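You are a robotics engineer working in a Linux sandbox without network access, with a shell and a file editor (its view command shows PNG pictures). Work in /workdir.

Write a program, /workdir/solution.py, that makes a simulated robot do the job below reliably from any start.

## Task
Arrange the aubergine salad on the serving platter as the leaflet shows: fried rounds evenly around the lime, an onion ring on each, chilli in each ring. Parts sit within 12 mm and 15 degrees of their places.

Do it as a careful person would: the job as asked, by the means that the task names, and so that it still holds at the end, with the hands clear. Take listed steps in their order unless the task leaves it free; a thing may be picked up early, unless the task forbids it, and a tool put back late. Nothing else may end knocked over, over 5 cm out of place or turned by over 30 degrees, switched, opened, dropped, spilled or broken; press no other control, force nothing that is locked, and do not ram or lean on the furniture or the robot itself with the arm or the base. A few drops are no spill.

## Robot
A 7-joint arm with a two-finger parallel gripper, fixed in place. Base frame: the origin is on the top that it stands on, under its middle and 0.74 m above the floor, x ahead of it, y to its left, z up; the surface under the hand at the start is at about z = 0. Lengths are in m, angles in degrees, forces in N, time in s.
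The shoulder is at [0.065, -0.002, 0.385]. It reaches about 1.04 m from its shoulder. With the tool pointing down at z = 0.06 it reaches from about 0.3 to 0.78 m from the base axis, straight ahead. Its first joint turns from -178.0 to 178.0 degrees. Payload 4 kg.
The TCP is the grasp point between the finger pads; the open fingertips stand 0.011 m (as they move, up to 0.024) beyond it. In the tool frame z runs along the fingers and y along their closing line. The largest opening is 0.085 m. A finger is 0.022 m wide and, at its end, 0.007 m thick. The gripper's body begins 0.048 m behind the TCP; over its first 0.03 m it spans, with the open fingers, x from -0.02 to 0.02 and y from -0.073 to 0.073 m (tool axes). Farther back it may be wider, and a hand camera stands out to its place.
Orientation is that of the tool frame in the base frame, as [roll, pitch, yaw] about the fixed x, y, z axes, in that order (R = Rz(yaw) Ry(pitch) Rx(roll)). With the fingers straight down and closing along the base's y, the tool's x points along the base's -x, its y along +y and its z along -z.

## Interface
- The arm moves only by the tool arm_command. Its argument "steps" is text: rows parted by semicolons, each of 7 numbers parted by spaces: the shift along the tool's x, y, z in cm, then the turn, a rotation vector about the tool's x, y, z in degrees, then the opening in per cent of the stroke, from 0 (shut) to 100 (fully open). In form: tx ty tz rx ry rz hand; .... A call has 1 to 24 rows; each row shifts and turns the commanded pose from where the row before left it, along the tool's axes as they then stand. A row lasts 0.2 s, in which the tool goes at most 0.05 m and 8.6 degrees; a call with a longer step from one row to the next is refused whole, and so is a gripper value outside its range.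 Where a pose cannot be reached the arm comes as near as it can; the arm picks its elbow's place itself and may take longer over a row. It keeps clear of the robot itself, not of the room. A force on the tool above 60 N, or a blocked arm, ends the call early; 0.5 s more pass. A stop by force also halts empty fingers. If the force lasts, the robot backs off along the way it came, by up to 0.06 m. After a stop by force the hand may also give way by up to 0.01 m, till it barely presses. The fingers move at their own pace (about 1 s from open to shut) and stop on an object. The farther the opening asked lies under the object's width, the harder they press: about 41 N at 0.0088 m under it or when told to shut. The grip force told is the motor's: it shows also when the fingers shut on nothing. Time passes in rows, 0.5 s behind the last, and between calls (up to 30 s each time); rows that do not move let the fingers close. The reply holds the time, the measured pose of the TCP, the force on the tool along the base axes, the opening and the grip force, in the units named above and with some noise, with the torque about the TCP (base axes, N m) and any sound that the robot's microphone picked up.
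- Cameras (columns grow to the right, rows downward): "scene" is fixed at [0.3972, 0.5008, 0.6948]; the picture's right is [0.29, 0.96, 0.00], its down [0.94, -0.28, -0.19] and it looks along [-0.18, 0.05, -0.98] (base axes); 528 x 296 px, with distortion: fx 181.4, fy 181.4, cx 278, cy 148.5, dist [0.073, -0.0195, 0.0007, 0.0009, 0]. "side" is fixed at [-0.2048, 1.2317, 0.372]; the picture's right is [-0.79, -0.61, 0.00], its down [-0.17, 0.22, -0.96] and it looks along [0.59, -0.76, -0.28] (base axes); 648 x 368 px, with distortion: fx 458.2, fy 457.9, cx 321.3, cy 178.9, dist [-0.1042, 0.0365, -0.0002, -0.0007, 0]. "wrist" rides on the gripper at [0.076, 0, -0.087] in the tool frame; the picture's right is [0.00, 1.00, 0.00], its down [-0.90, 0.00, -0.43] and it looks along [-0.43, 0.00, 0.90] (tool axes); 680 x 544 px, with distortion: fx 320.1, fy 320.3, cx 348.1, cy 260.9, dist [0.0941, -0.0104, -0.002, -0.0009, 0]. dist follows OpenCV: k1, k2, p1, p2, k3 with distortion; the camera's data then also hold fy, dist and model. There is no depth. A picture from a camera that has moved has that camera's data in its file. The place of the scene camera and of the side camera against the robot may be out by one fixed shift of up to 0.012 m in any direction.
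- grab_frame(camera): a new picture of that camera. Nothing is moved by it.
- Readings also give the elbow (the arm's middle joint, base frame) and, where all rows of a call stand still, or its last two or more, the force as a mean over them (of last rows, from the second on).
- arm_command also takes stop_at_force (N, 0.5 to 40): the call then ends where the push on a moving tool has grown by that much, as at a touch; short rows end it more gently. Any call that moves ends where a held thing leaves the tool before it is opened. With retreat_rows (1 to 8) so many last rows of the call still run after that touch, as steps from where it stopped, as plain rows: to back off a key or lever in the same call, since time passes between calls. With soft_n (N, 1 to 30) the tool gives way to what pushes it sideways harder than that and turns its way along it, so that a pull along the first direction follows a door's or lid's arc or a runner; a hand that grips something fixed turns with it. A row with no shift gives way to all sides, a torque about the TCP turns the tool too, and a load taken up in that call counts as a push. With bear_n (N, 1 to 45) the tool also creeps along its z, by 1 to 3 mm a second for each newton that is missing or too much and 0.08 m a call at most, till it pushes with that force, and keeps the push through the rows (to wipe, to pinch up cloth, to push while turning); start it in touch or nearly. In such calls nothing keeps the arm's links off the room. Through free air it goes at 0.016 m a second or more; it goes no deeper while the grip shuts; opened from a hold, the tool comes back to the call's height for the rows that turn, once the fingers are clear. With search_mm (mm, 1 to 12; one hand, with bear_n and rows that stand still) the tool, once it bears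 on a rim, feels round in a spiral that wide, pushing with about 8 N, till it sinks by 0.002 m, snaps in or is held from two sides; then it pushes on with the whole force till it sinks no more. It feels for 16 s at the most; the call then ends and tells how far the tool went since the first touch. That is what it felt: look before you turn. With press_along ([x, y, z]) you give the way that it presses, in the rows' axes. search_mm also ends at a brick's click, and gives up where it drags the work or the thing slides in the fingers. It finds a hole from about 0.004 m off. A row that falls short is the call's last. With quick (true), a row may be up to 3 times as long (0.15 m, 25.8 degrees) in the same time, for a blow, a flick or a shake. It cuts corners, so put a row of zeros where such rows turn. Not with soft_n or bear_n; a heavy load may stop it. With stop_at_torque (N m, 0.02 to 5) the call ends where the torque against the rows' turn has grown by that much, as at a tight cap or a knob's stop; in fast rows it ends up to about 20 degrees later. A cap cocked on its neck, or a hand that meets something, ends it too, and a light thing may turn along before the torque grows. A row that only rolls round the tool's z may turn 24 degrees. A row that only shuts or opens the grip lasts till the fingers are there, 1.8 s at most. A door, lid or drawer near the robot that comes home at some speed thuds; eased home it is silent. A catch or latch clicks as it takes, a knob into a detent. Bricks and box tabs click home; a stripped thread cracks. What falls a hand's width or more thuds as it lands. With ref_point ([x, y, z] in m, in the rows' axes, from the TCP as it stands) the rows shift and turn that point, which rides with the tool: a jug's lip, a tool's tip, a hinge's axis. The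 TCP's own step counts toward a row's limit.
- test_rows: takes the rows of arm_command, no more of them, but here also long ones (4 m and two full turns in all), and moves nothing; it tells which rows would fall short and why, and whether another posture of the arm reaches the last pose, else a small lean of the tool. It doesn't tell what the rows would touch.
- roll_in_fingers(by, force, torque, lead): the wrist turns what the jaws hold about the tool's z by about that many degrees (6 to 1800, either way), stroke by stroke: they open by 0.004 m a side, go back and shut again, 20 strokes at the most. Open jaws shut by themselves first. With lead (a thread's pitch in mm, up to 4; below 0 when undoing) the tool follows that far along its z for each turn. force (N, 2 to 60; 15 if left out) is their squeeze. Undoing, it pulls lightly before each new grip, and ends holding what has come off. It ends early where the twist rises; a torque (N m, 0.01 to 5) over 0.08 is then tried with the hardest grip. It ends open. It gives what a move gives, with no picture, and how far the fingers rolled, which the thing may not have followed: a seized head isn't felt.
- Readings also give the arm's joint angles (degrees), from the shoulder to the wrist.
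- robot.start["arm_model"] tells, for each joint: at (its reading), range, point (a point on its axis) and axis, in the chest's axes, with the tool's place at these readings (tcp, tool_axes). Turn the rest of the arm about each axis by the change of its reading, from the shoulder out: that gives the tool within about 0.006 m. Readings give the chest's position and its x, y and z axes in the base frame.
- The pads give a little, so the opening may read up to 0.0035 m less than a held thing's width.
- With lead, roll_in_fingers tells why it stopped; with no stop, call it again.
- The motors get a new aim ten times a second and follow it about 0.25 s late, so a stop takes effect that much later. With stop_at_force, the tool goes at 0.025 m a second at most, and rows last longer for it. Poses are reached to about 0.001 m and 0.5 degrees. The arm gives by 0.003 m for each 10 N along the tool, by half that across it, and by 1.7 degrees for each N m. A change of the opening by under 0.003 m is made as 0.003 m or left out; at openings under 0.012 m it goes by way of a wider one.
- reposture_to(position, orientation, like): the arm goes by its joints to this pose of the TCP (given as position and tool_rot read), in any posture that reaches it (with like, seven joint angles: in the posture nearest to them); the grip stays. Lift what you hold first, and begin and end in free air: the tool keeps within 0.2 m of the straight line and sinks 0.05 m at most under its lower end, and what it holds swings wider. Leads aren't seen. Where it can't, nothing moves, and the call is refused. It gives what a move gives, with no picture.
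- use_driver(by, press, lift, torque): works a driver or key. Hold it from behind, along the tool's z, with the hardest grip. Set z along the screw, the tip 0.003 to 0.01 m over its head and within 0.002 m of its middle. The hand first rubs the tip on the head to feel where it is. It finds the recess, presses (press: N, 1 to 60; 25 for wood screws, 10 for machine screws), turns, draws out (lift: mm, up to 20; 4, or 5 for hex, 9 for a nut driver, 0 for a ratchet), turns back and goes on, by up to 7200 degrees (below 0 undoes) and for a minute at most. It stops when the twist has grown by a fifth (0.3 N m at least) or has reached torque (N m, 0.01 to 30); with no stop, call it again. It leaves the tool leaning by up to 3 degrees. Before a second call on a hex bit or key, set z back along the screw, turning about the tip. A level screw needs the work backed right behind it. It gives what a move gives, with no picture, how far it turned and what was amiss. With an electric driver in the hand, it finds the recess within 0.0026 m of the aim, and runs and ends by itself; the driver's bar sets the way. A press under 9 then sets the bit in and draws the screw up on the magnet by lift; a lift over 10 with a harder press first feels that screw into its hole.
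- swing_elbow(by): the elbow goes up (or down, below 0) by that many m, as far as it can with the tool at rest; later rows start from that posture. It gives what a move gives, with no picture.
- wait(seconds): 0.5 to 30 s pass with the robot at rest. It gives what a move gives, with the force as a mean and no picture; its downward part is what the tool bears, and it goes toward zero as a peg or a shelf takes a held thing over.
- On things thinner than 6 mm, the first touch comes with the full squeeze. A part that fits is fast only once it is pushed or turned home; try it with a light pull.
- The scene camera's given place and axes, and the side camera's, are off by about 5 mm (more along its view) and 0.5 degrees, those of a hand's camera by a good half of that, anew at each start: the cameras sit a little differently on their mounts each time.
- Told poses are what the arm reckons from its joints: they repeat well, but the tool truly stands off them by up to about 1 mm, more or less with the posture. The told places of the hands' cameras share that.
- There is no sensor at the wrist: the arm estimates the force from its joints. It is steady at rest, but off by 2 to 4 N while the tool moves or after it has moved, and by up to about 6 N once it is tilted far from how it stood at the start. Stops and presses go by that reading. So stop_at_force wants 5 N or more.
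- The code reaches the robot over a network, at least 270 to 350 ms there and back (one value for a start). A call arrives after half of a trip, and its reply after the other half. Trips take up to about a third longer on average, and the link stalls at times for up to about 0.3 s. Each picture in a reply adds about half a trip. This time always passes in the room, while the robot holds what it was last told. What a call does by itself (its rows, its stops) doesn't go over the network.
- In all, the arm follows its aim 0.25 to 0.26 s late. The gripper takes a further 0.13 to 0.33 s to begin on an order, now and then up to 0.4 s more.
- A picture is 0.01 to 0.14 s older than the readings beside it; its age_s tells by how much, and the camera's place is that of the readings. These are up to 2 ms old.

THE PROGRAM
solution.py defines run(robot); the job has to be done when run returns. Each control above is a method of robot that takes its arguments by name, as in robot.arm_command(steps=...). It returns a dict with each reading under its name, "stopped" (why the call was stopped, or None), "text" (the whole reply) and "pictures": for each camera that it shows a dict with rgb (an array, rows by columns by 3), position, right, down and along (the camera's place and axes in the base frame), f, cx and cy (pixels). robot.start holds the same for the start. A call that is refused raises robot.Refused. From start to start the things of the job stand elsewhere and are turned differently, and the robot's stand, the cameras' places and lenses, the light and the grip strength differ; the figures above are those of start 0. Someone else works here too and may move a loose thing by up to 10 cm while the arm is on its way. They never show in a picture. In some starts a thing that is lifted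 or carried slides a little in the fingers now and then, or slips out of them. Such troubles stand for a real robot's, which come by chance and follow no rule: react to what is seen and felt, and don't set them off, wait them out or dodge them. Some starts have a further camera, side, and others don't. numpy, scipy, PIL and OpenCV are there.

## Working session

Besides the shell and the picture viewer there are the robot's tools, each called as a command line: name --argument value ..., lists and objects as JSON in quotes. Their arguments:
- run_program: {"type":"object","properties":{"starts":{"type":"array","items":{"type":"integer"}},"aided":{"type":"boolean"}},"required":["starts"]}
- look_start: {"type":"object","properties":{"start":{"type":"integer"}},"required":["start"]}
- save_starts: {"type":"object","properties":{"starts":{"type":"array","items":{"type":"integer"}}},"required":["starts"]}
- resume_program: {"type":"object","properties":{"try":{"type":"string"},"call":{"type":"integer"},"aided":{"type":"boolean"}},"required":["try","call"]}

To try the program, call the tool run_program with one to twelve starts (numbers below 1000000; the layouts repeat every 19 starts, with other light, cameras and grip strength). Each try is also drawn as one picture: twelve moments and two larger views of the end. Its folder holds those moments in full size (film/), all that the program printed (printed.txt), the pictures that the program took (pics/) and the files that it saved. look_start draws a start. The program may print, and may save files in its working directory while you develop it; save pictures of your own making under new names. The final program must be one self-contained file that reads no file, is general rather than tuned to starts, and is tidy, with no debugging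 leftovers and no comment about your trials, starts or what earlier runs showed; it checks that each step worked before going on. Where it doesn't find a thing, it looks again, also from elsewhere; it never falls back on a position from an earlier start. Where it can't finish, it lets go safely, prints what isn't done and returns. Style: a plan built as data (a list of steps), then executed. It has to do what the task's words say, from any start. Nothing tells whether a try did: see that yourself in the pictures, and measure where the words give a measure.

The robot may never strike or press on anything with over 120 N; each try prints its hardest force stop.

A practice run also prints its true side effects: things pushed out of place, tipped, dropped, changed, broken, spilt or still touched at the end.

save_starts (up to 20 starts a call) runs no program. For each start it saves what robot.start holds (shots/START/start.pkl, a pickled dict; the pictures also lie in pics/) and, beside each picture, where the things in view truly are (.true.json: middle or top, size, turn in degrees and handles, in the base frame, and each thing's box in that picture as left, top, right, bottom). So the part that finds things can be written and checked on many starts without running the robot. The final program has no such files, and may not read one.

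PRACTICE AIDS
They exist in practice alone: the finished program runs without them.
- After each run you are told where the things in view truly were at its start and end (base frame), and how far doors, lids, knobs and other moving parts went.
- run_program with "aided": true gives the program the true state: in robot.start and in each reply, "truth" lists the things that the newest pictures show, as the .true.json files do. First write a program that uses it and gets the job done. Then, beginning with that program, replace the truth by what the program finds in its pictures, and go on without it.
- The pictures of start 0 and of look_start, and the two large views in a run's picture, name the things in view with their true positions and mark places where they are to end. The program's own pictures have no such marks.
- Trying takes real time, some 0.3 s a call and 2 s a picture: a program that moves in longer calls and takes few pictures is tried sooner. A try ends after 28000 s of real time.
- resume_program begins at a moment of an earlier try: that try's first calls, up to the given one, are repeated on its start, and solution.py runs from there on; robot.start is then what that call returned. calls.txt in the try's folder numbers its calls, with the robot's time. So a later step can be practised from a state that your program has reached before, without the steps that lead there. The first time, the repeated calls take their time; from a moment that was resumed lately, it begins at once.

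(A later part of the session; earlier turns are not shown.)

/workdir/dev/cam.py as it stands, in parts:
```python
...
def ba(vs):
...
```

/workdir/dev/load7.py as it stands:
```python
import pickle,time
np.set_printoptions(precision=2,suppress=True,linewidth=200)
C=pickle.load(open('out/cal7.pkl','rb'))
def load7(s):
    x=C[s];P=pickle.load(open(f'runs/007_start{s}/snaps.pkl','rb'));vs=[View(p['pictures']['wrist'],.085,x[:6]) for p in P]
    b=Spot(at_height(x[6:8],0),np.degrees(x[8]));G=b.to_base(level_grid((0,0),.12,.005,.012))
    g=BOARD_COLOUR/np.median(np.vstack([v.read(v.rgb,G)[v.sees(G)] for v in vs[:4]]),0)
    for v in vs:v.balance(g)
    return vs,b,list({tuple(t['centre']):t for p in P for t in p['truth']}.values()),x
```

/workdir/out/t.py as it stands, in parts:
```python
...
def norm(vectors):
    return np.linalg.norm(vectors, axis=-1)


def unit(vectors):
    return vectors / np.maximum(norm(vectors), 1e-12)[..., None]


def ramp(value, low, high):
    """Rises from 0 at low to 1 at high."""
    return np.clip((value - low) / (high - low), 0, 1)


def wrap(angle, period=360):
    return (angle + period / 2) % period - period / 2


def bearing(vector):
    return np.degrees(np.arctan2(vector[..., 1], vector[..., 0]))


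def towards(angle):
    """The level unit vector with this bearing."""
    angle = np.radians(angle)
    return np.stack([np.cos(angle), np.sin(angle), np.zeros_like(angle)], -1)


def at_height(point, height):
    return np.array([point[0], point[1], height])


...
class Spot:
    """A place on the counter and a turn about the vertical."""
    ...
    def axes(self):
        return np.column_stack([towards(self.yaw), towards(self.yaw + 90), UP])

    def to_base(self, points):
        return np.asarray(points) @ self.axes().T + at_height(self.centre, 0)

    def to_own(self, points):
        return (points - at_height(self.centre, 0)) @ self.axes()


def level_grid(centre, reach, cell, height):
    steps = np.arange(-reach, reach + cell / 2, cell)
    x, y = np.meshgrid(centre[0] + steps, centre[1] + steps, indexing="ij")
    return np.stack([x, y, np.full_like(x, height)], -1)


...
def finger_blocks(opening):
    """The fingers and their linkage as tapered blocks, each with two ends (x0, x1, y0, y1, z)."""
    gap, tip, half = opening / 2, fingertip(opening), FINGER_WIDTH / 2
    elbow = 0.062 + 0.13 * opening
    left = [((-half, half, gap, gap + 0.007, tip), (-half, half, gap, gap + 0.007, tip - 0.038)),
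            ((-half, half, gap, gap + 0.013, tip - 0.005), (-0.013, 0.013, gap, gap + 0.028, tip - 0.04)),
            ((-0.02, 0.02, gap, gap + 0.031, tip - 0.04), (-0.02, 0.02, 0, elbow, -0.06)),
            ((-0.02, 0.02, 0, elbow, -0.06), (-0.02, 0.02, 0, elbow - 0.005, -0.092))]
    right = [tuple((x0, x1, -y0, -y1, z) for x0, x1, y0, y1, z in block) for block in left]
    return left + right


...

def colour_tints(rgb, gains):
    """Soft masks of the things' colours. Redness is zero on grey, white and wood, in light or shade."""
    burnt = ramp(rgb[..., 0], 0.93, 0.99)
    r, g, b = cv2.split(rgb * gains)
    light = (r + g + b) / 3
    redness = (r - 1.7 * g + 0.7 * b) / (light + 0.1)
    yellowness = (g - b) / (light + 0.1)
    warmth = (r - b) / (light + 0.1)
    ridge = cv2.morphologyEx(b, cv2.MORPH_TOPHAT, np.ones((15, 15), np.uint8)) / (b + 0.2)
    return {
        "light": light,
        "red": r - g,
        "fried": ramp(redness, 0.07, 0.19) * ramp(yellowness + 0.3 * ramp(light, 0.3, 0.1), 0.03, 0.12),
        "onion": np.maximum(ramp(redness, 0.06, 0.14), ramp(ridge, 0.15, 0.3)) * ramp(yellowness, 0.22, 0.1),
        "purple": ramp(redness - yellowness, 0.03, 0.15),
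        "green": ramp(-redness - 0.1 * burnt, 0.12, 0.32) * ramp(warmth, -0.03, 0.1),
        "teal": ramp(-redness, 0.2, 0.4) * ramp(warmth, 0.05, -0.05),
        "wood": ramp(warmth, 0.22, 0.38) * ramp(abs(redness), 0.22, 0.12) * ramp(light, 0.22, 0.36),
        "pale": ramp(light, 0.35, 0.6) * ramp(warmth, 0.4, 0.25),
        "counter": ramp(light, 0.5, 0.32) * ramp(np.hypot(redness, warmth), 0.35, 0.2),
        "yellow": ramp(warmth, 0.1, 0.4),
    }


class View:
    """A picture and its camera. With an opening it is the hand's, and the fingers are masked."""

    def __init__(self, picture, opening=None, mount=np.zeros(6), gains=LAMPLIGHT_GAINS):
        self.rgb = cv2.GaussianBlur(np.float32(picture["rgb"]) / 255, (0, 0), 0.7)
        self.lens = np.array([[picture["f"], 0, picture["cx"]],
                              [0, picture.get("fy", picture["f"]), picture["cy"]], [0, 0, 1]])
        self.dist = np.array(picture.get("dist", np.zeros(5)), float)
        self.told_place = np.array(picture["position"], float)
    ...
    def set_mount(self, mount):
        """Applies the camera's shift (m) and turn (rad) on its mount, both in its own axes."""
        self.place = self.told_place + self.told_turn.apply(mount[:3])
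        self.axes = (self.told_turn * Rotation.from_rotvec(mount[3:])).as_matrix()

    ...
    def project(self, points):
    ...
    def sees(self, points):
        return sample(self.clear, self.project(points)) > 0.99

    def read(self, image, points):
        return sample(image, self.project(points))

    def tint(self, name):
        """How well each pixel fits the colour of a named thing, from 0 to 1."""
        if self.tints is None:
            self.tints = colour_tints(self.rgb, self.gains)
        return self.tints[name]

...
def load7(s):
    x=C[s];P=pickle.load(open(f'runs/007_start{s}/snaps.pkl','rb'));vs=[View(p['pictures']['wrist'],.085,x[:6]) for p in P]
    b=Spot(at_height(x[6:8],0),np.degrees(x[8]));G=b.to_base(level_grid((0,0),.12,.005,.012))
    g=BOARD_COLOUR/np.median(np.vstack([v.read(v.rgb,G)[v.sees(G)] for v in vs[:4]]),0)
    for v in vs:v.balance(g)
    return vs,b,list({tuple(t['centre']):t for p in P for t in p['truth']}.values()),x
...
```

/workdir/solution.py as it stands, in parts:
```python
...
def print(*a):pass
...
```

View /workdir/out/a.png

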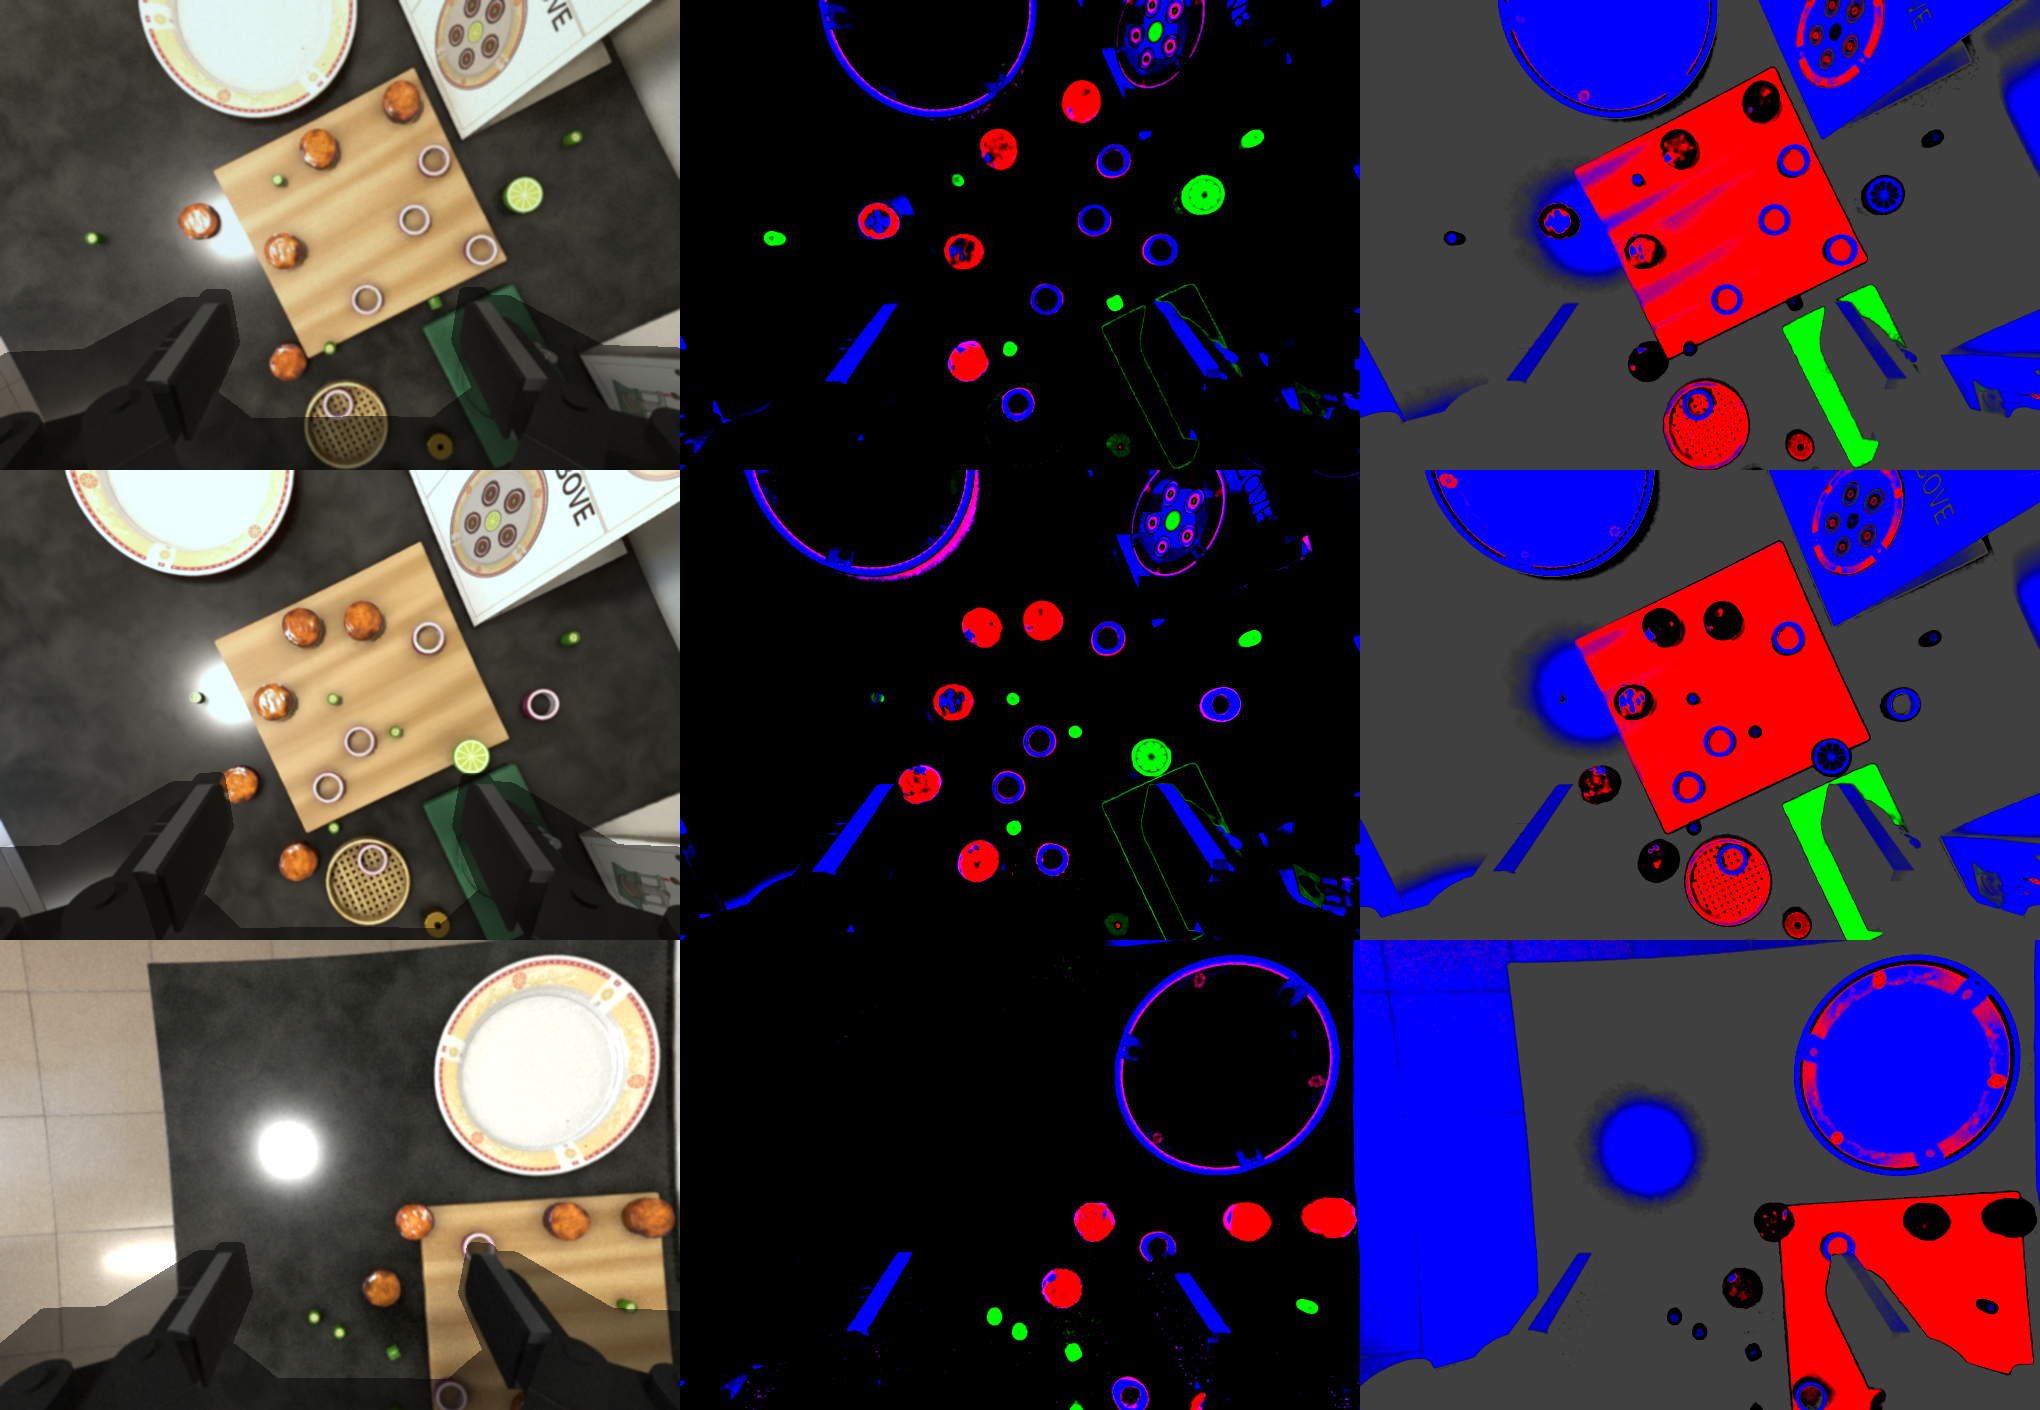

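```bash
cd /workdir; cat > src/a_head.py <<'E'
"""Arranges the aubergine salad on the serving platter.

The hand's camera maps the counter. Each step of the plan then brings one piece to its place and
looks whether it sits there. The hand leans as far as the reach to the platter asks; a piece that
can't be taken with that lean, or that lies on its side, is first set down upright on the board.

Lengths are in metres, angles in degrees and places in the base frame, unless stated otherwise.
"""
from dataclasses import dataclass, field, replace
from functools import lru_cache
from itertools import product

import cv2
import numpy as np
from scipy import ndimage
from scipy.optimize import least_squares, linprog
from scipy.spatial.transform import Rotation


@dataclass(frozen=True)
class Kind:
    """A kind of piece: a body of revolution, with heights counted from its middle."""
    name: str
    tint: str
    outline: tuple       # (radius, height) pairs
    flank: tuple         # the heights between which the fingers bear on it
    face: float = 0.0    # radius of its pale cut face
    hole: float = 0.0    # radius of its hole
    two_sided: bool = True

    @property
    def radius(self):
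        return max(radius for radius, _ in self.outline)

    @property
    def half_height(self):
        return self.outline[-1][1]


LIME = Kind("lime half", "green", ((0.007, -0.0105), (0.0135, -0.0065), (0.018, -0.001), (0.0204, 0.005),
                                   (0.021, 0.0105)), (0.003, 0.0105), face=0.0195, two_sided=False)
ROUND = Kind("fried round", "fried", ((0.021, -0.0075), (0.023, -0.004), (0.023, 0.004), (0.021, 0.0075)),
             (-0.005, 0.005))
RING = Kind("onion ring", "onion", ((0.0188, -0.005), (0.0188, 0.005)), (-0.004, 0.005), face=0.018, hole=0.0147)
CHILLI = Kind("chilli piece", "green", ((0.0067, -0.0065), (0.0067, 0.0065)), (-0.0055, 0.0055), face=0.0045)
KINDS = (LIME, ROUND, RING, CHILLI)

# The leaflet: where the rounds go, in the platter's own frame, and what is laid on what.
CIRCLE_RADIUS = 0.0565
CIRCLE_ANGLES = (18, 90, 162, 234, 306)
LIES_ON = {RING: ROUND, CHILLI: RING}

# The things on the counter. Profiles are radii and heights; a band or a rim is a radius and a height.
PLATTER_PROFILE = ((0, 0.081, 0.094, 0.12, 0.127), (0.006, 0.006, 0.016, 0.0212, 0.0212))
PLATTER_BAND = (0.1184, 0.0207)
PLATTER_PANELS = (15.0, 135.2, 251.8)
BOARD_SIZE = (0.28, 0.265)
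BOARD_TOP = 0.012
BOARD_COLOUR = np.array([0.8, 0.655, 0.45])
BASKET_PROFILE = ((0, 0.046, 0.047, 0.052), (0.004, 0.004, 0.016, 0.016))
BASKET_RIM = (0.049, 0.015)
PRESS_SIZE = (0.123, 0.192)
PRESS_TOP = 0.012
PRESS_POSTS = ((0, 0.075, 0), (0, -0.075, 0))
POST_PROFILE = ((0, 0.008, 0.009, 0.013), (0.168, 0.168, 0.06, 0.06))
LEAFLET_WIDTH = 0.425
LEAFLET_HEIGHT = 0.275
LEAFLET_DEPTH = 0.2
LEAFLET_SLOPE = 1.74
LAMPLIGHT_GAINS = (1.1, 1.23, 1.4)

# The robot. Blocks of the hand have two ends, each (x0, x1, y0, y1, z) in the tool's frame.
UP = np.array([0.0, 0.0, 1.0])
SHOULDER = np.array([0.06, 0.0, 0.385])
UPPER_ARM, FOREARM, HAND_LENGTH = 0.4208, 0.3143, 0.3095
WRIST_RANGE = (0.28, 0.729)
STROKE = 0.085
FINGER_LINK = 0.05715
FINGER_WIDTH = 0.022
PALM = ((-0.013, 0.013, -0.025, 0.025, -0.048), (-0.025, 0.025, -0.042, 0.042, -0.092))
HAND_FITTINGS = (((0.06, 0.1, -0.015, 0.015, -0.081), (0.035, 0.1, -0.015, 0.015, -0.12)),
                 ((0.03, 0.087, -0.047, 0.047, -0.13), (0.03, 0.087, -0.047, 0.047, -0.165)),
                 ((-0.056, -0.03, -0.016, 0.016, -0.078), (-0.056, -0.03, -0.016, 0.016, -0.12)))
CAMERA_PLACE = np.array([0.0765, 0.0, -0.087])
CAMERA_AXES = np.column_stack([[0, 1, 0], [-0.9025, 0, -0.4307], [-0.4307, 0, 0.9025]])

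E
python3 - <<'E'
s=open('src/c_hand.py').read()
s=s.replace('''((-0.02, 0.02, gap, gap + 0.031, tip - 0.04), (-0.02, 0.02, 0, elbow, -0.06)),
            ((-0.02, 0.02, 0, elbow, -0.06), (''','''((-0.015, 0.015, gap, gap + 0.031, tip - 0.04), (-0.02, 0.02, gap / 2, elbow, -0.06)),
            ((-0.02, 0.02, gap / 2, elbow, -0.06), (''').replace(" as tapered blocks, each with two ends (x0, x1, y0, y1, z)."," as tapered blocks.")
open('src/c_hand.py','w').write(s)
s=open('src/d_view.py').read()
a=s.index("    return {\n");b=s.index("class View")
s=s[:a]+'''    fried = ramp(redness, 0.07, 0.19) * ramp(yellowness + 0.3 * ramp(light, 0.3, 0.1), 0.03, 0.12)
    onion = np.maximum(ramp(redness, 0.06, 0.14), ramp(ridge, 0.15, 0.3)) * ramp(yellowness, 0.22, 0.1)
    green = ramp(-redness - 0.1 * burnt, 0.12, 0.32) * ramp(warmth, -0.03, 0.1)
    gloss = enclosed(fried) * ramp(rgb[..., 0], 0.75, 0.9)
    green = np.maximum(green, enclosed(green) * ramp(light, 0.3, 0.5))
    return {
        "light": light,
        "red": r - g,
        "fried": np.maximum(fried, gloss),
        "onion": onion,
        "onion face": onion * ramp(g / (cv2.dilate(g * (onion > 0.5), np.ones((11, 11), np.uint8)) + 0.05), 0.55, 0.85),
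        "green": green,
        "green face": green * ramp(r / (g + 0.01), 0.72, 0.86),
        "crimson": ramp(redness - yellowness, 0.03, 0.15) * ramp(light, 0.15, 0.25),
        "teal": ramp(-redness, 0.2, 0.4) * ramp(warmth, 0.05, -0.05),
        "wood": ramp(warmth, 0.22, 0.38) * ramp(abs(redness), 0.22, 0.12) * ramp(light, 0.22, 0.36),
        "yellow": ramp(warmth, 0.05, 0.4),
        "pale": ramp(light, 0.35, 0.6) * ramp(warmth, 0.4, 0.25),
        "counter": ramp(light, 0.5, 0.32) * ramp(np.hypot(redness, warmth), 0.35, 0.2),
    }


'''+s[b:]
s=s.replace('''def colour_tints''','''def disc(radius):
    size = 2 * int(round(radius)) + 1
    return cv2.getStructuringElement(cv2.MORPH_ELLIPSE, (size, size))


def enclosed(tint):
    """The inside of a tint's patches, with their holes filled."""
    patches = cv2.morphologyEx(np.uint8(tint > 0.4), cv2.MORPH_CLOSE, disc(2))
    outlines, _ = cv2.findContours(patches, cv2.RETR_CCOMP, cv2.CHAIN_APPROX_SIMPLE)
    for outline in outlines:
        if cv2.contourArea(outline) < 8000:
            cv2.fillPoly(patches, [outline], 1)
    return np.float32(cv2.erode(patches, disc(1)))


def colour_tints''')
open('src/d_view.py','w').write(s)
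E
cat > src/e_fixtures.py <<'E'

# ---------------------------------------------------------------- finding the large things

def from_above(views, tint, grid):
    """A tint laid onto a level grid and averaged over the views, and where any of them sees."""
    seen = [view.sees(grid) for view in views]
    total = sum(view.read(view.tint(tint), grid) * mask for view, mask in zip(views, seen))
    return np.float32(total / np.maximum(sum(seen), 1)), np.float32(np.any(seen, axis=0))


def mean_under(image, seen, stencil, least=0.5):
    """The mean of what is seen under a stencil, for each place of the stencil."""
    stencil = np.float32(stencil) / stencil.sum()
    total, share = (cv2.filter2D(layer, -1, stencil, borderType=cv2.BORDER_CONSTANT) for layer in (image * seen, seen))
    return total / np.maximum(share, least)


def beyond_box(points, size):
    """How far points lie outside a rectangle about the origin; below zero inside."""
    return (np.abs(points[..., :2]) - np.array(size) / 2).max(-1)


def best_match(views, tint, grid, beyond, yaws, border):
    """The spot where a shape of this tint best stands out from the counter, and how well."""
    inside, seen = from_above(views, tint, grid)
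    around, _ = from_above(views, "counter", grid)
    cell = grid[1, 0, 0] - grid[0, 0, 0]
    stencil = level_grid((0, 0), cell * round(0.24 / cell), cell, 0)
    found = []
    for yaw in yaws:
        distance = beyond(Spot(np.zeros(3), yaw).to_own(stencil))
        score = mean_under(inside, seen, distance < 0) * mean_under(around, seen, (distance > 0) & (distance < border))
        peak = np.unravel_index(score.argmax(), score.shape)
        found.append((Spot(at_height(grid[peak], 0), float(yaw)), score[peak]))
    return max(found, key=lambda match: match[1])


def spot_board(views):
    """The cutting board's rough spot, its yaw known only up to quarter turns."""
    grid = level_grid((0.3, 0), 1.0, 0.008, BOARD_TOP)
    board, score = best_match(views, "wood", grid, lambda p: beyond_box(p, (0.272, 0.272)), range(0, 90, 3), 0.028)
    return board if score > 0.25 else None


def find_press(views, board):
    grid = level_grid(board.centre, 0.5, 0.003, PRESS_TOP)
    press, score = best_match(views, "teal", grid, lambda p: beyond_box(p, PRESS_SIZE),
                              board.yaw + np.arange(-90, 90, 3), 0.012)
    return press if score > 0.25 else None


def find_leaflets(views, board):
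    """The middle of each leaflet's foot, found by the corner that faces the gap between them."""
    leaflets = []
    for side in (1, -1):
        def beyond(points, side=side):
            x, y = points[..., 0], points[..., 1] * side
            return np.where(x < 0.012, np.maximum(-x, -y), 1.0)

        grid = level_grid(board.to_base([0.18, -0.1, 0]), 0.42, 0.003, 0.004)
        corner, score = best_match(views, "pale", grid, beyond, board.yaw + np.arange(-10, 11), 0.014)
        if score > 0.4:
            leaflets.append(Spot(corner.to_base([0, side * LEAFLET_WIDTH / 2, 0]), corner.yaw))
    return leaflets


def circle(centre, radius, height):
    """Points on a level circle and their outward directions."""
    outward = towards(np.arange(0.0, 360, 3))
    return at_height(centre, height) + radius * outward, outward


def board_edge(board):
    """Points on the board's upper edge and their outward directions."""
    outward = towards(np.repeat([0.0, 90, 180, 270], 30))
    along = np.tile(np.linspace(-0.45, 0.45, 30), 4)[:, None] * np.cross(UP, outward)
    points = (outward / 2 + along) * [*BOARD_SIZE, 0] + (BOARD_TOP - 0.0015) * UP
    return board.to_base(points), outward @ board.axes().T


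def trace(view, tint, line, reach, ridge):
    """Follows a ridge or a falling edge near a line. Gives a function: a line's misses, in pixels."""
    points, outward = line
    step, along = 0.0004, np.cross(UP, outward)
    offsets = np.arange(-reach, reach, step)
    across = points[:, None] + offsets[:, None] * outward[:, None]
    profile = sum(view.read(view.tint(tint), across + shift * along[:, None]) for shift in np.linspace(-0.003, 0.003, 5))
    response = -ndimage.gaussian_filter1d(profile, 4 if ridge else 2, order=2 if ridge else 1, mode="nearest")
    best = response[:, 1:-1].argmax(1) + 1
    before, peak, after = (response[np.arange(len(best)), best + k] for k in (-1, 0, 1))
    offset = offsets[best] + step * np.clip((before - after) / np.minimum(before - 2 * peak + after, -1e-9) / 2, -1, 1)
    good = view.sees(across).all(1) & (ridge | (((view.place - points) * outward).sum(1) < 0))
    if good.any():
        good &= peak > 0.4 * np.percentile(peak[good], 75)
    pixels = view.project(points + offset[:, None] * outward)
    normals = unit(view.project(points + 0.001 * along) - view.project(points))[:, ::-1] * [1, -1]
    return lambda moved: ((view.project(moved[0]) - pixels) * normals).sum(1)[good]


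def fit_circle(views, tint, centre, rim):
    """The middle of a ridge-like circle near centre, or None where too little of it is found."""
    for reach in (0.008, 0.005):
        traces = [trace(view, tint, circle(centre, *rim), reach, True) for view in views]

        def misses(xy, traces=traces):
            return np.concatenate([found(circle(xy, *rim)) for found in traces])

        if len(misses(centre)) < 25:
            return None
        fit = least_squares(misses, centre[:2], loss="cauchy", x_scale=0.002)
        centre = at_height(fit.x, 0)
    return centre if np.mean(abs(fit.fun) < 2.5) > 0.6 else None


def find_basket(views, board):
    grid = level_grid(board.centre, 0.45, 0.003, BASKET_RIM[1])
    basket, score = best_match(views, "wood", grid, lambda p: norm(p) - BASKET_PROFILE[0][-1], [0], 0.015)
    if score < 0.35:
        return None
    centre = fit_circle(views, "light", basket.centre, BASKET_RIM)
    return basket if centre is None else Spot(centre)


def find_platter(views, near, reach):
    """The platter's middle, by the red band on its rim."""
    grid = level_grid(near, reach + 0.14, 0.003, PLATTER_BAND[1])
    band, seen = from_above(views, "crimson", grid)
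    off = abs(norm(level_grid((0, 0), 0.135, 0.003, 0)) - PLATTER_BAND[0])
    score = mean_under(band, seen, off < 0.003, 0.25) - mean_under(band, seen, (off > 0.006) & (off < 0.015), 0.25)
    peak = np.unravel_index(score.argmax(), score.shape)
    return fit_circle(views, "red", grid[peak], PLATTER_BAND) if score[peak] > 0.12 else None


def platter_yaw(views, centre):
    """The platter's turn, by the three unevenly spaced white panels in its yellow rim."""
    angles = np.arange(0, 360, 0.5)
    rim = centre + np.linspace(0.098, 0.113, 8)[:, None, None] * towards(angles) + 0.018 * UP
    yellow, seen = from_above(views, "yellow", rim)
    yellow = np.where(seen > 0, yellow, np.median(yellow[seen > 0])).mean(0)
    off = abs(wrap(angles[:, None] - PLATTER_PANELS)).min(1)
    pattern = (off < 14) - 2.0 * (off < 7)
    return angles[np.argmax([yellow @ np.roll(pattern, k) for k in range(len(angles))])]


def calibrate(views, board, platter):
    """Fits the camera's mount, the board and the platter's middle to all views at once."""
    def lines(x):
        return board_edge(Spot(x[6:8], np.degrees(x[8]))), circle(x[9:], *PLATTER_BAND)

    def misses(x, traces):
        edge, band = lines(x)
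        parts = [x[:6] / np.repeat([0.003, 0.005], 3)]
        for view, (on_edge, on_band) in zip(views, traces):
            view.set_mount(x[:6])
            parts += [on_edge(edge), on_band(band)]
        return np.concatenate(parts)

    x = np.r_[np.zeros(6), board.centre[:2], np.radians(board.yaw), platter[:2]]
    for reach in (0.022, 0.008, 0.005):
        edge, band = lines(x)
        for view in views:
            view.set_mount(x[:6])
        traces = [(trace(view, "light", edge, reach, False), trace(view, "red", band, 0.008, True)) for view in views]
        x = least_squares(misses, x, args=(traces,), loss="cauchy", x_scale=0.003).x
    return x[:6], Spot(at_height(x[6:8], 0), np.degrees(x[8])), at_height(x[9:], 0)

E
(cat src/[a-e]_*.py dev/load7.py; cat <<'E'
for s in sorted(C):
    vs,b,T,x=load7(s);t0=time.time()
    for v in vs:v.set_mount(np.zeros(6))
    r=spot_board(vs[:1]);pr=find_press(vs[:1],r);r.yaw+=90*round(wrap(bearing(pr.centre-r.centre)+75-r.yaw)/90)
    pc=find_platter(vs,r.centre,.5);m,b2,pc=calibrate(vs,r,pc)
    for v in vs:v.set_mount(m)
    pr=find_press(vs,b2);ba=find_basket(vs,b2);L=find_leaflets(vs,b2);pl=[t for t in T if 'platter' in t['name']][0]
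    f=lambda p:(str(b2.to_own(p.centre)[:2].round(3)*1000),round(float(wrap(p.yaw-b2.yaw,180))))
    tr=[trace(v,'light',circle(ba.centre,*BASKET_RIM),.004,True) for v in vs]
    k=least_squares(lambda k:np.concatenate([t(circle(k[:2],*k[2:])) for t in tr]),[*ba.centre[:2],*BASKET_RIM],loss='cauchy',x_scale=.002).x
    print(s,(m-x[:6])[:3]*1000,(pc-pl['centre'])[:2]*1000,wrap(platter_yaw(vs,pc)-pl['yaw']),*f(pr),f(ba)[0],k[2:]*1000,*[f(l) for l in L],round(time.time()-t0,1))
for s in range(38):
    d=pickle.load(open(f'shots/{s}/start.pkl','rb'));p=d['pictures']
    r=spot_board([View(p['scene']),View(p['wrist'],.085)]);print(s,r and (r.centre[:2],r.yaw),end=' ')
E
) > out/t.py; python3 out/t.py | sed 's/array//g'
```

```text
1 [ 0.16  0.26 -0.37] [-0.91  0.86] -0.5 [  70. -257.] 0 [ -95. -217.] [49.48 15.42] ('[168. 230.]', 0) ('[166. 108.]', 0) 14.6
2 [0.09 0.25 0.29] [-1.76  0.25] -0.5 [  70. -255.] 3 [ -95. -217.] [49.48 15.53] ('[165. 229.]', 0) ('[ 167. -491.]', 0) 14.9
3 [ 0.22  0.28 -0.16] [ 0.13 -0.02] -0.5 [  70. -255.] 0 [-124. -204.] [49.49 15.28] ('[165. 229.]', 0) ('[167. 222.]', 0) 11.6
4 [ 0.22  0.14 -0.11] [0.65 0.12] -0.5 [  60. -254.] 0 [-105. -212.] [49.61 15.33] ('[167. 234.]', 0) ('[167. 173.]', 0) 11.9
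5 [ 0.24  0.09 -0.06] [-0.44 -0.1 ] 0.0 [  70. -257.] 0 [-132. -225.] [49.48 15.31] ('[159. 400.]', 0) ('[162. 107.]', 0) 12.0
7 [ 0.19 -0.07  0.26] [ 0.68 -1.03] 0.0 [  70. -255.] 0 [ -95. -217.] [49.57 15.41] ('[ 166. -407.]', 0) ('[ 167. -491.]', 0) 8.4
10 [0.18 0.19 0.3 ] [1.24 0.01] 0.0 [  70. -255.] 0 [-217. -204.] [49.5  14.84] ('[167. 231.]', 0) ('[165. 220.]', 0) 8.5
11 [0.03 0.04 0.01] [0.34 0.09] -0.5 [  68. -257.] 0 [ -95. -217.] [49.61 15.13] ('[161. 229.]', 0) ('[163. 264.]', 0) 8.7
12 [0.22 0.2  0.39] [1.1  0.15] -0.5 [  70. -255.] 3 [ -95. -217.] [49.49 14.92] ('[165. 233.]', 0) ('[167. 222.]', 0) 8.1
17 [ 0.21  0.1  -0.23] [ 0.06 -1.26] -0.5 [  70. -255.] 0 [ -95. -217.] [49.48 15.24] ('[166. 320.]', -2) ('[163. 235.]', -2) 8.3
0 (([0.28, 0.46]), 0.0) 1 (([0.32, 0.51]), 0.0) 2 (([0.56, 0.17]), 45.0) 3 (([0.56, 0.1 ]), 45.0) 4 (([0.56, 0.09]), 45.0) 5 (([0.32, 0.5 ]), 3.0) 6 (([0.55, 0.18]), 48.0) 7 (([0.59, 0.14]), 45.0) 8 (([0.6 , 0.13]), 45.0) 9 (([0.6 , 0.13]), 45.0) 10 (([0.62, 0.17]), 45.0) 11 (([0.67, 0.21]), 48.0) 12 (([0.59, 0.13]), 42.0) 13 (([0.59, 0.14]), 45.0) 14 (([0.6 , 0.21]), 45.0) 15 (([0.54, 0.1 ]), 45.0) 16 (([0.58, 0.2 ]), 45.0) 17 (([0.44, 0.  ]), 45.0) 18 (([0.6 , 0.19]), 45.0) 19 (([0.27, 0.46]), 87.0) 20 (([0.34, 0.51]), 3.0) 21 (([0.56, 0.18]), 45.0) 22 (([0.58, 0.09]), 45.0) 23 (([0.56, 0.1 ]), 45.0) 24 (([0.33, 0.51]), 3.0) 25 (([0.56, 0.18]), 45.0) 26 (([0.59, 0.13]), 45.0) 27 (([0.59, 0.14]), 45.0) 28 (([0.59, 0.14]), 45.0) 29 (([0.63, 0.17]), 45.0) 30 (([0.66, 0.19]), 45.0) 31 (([0.6 , 0.11]), 45.0) 32 (([0.6 , 0.13]), 45.0) 33 (([0.6 , 0.21]), 45.0) 34 (([0.56, 0.1 ]), 45.0) 35 (([0.59, 0.2 ]), 45.0) 36 (([0.44, 0.01]), 45.0) 37 (([0.59, 0.2 ]), 45.0) 
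```

```bash
cd /workdir && ls -la . src dev out runs | head -150 && wc -l src/*.py
```

```text
.:
total 48
drwxr-xr-x  9 agent agent 4096 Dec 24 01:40 .
drwxr-xr-x 22 root  root  4096 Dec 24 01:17 ..
drwxr-xr-x  2 agent agent 4096 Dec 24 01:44 dev
drwxr-xr-x  2 agent agent 4096 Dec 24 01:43 out
drwxr-xr-x  2 agent agent 4096 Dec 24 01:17 pics
drwxr-xr-x 16 agent agent 4096 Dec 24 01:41 runs
drwxr-xr-x 40 agent agent 4096 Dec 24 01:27 shots
-rw-r--r--  1 agent agent 9545 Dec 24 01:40 solution.py
drwxr-xr-x  2 agent agent 4096 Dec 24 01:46 src
drwxr-xr-x  3 agent agent 4096 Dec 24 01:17 start0

dev:
total 48
drwxr-xr-x 2 agent agent 4096 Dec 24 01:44 .
drwxr-xr-x 9 agent agent 4096 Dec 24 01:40 ..
-rw-r--r-- 1 agent agent 2454 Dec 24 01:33 base0.py
-rw-r--r-- 1 agent agent  873 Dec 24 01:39 board0.py
-rw-r--r-- 1 agent agent 1669 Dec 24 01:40 board1.py
-rw-r--r-- 1 agent agent 2825 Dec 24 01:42 cal0.py
-rw-r--r-- 1 agent agent 2703 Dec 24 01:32 cam.py
-rw-r--r-- 1 agent agent  557 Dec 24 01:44 load7.py
-rw-r--r-- 1 agent agent  890 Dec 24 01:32 m1.py
-rw-r--r-- 1 agent agent 2770 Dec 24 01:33 m2.py
-rw-r--r-- 1 agent agent  956 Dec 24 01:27 ortho0.py
-rw-r--r-- 1 agent agent  718 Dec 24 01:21 sum.py

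out:
total 17352
drwxr-xr-x 2 agent agent    4096 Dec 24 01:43 .
drwxr-xr-x 9 agent agent    4096 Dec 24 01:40 ..
-rw-r--r-- 1 agent agent 1751793 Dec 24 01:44 a.png
-rw-r--r-- 1 agent agent 1205457 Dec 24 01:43 b.png
-rw-r--r-- 1 agent agent  113691 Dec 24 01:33 ba0.pkl
-rw-r--r-- 1 agent agent    1642 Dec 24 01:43 cal7.pkl
-rw-r--r-- 1 agent agent 4967179 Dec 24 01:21 sc.png
-rw-r--r-- 1 agent agent   31432 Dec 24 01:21 sum.txt
-rw-r--r-- 1 agent agent   22628 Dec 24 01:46 t.py
-rw-r--r-- 1 agent agent 3366426 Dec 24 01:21 w0.png
-rw-r--r-- 1 agent agent 3224212 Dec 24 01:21 w1.png
-rw-r--r-- 1 agent agent 3059161 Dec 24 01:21 w2.png

runs:
total 64
drwxr-xr-x 16 agent agent 4096 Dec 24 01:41 .
drwxr-xr-x  9 agent agent 4096 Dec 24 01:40 ..
drwxr-xr-x  3 agent agent 4096 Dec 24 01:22 002_start10
drwxr-xr-x  4 agent agent 4096 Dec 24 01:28 004_start0
drwxr-xr-x  4 agent agent 4096 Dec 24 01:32 005_start0
drwxr-xr-x  4 agent agent 4096 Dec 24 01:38 006_start0
drwxr-xr-x  4 agent agent 4096 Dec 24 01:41 007_start1
drwxr-xr-x  4 agent agent 4096 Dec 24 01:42 007_start10
drwxr-xr-x  4 agent agent 4096 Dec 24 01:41 007_start11
drwxr-xr-x  4 agent agent 4096 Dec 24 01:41 007_start12
drwxr-xr-x  4 agent agent 4096 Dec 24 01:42 007_start17
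drwxr-xr-x  4 agent agent 4096 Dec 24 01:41 007_start2
drwxr-xr-x  4 agent agent 4096 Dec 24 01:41 007_start3
drwxr-xr-x  4 agent agent 4096 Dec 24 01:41 007_start4
drwxr-xr-x  4 agent agent 4096 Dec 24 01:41 007_start5
drwxr-xr-x  4 agent agent 4096 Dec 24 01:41 007_start7

src:
total 36
drwxr-xr-x 2 agent agent 4096 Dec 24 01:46 .
drwxr-xr-x 9 agent agent 4096 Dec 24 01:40 ..
-rw-r--r-- 1 agent agent 3642 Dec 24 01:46 a_head.py
-rw-r--r-- 1 agent agent 2252 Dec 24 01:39 b_geom.py
-rw-r--r-- 1 agent agent 1490 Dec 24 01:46 c_hand.py
-rw-r--r-- 1 agent agent 5555 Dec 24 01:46 d_view.py
-rw-r--r-- 1 agent agent 8038 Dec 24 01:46 e_fixtures.py
   86 src/a_head.py
   75 src/b_geom.py
   29 src/c_hand.py
  116 src/d_view.py
  166 src/e_fixtures.py
  472 total
```

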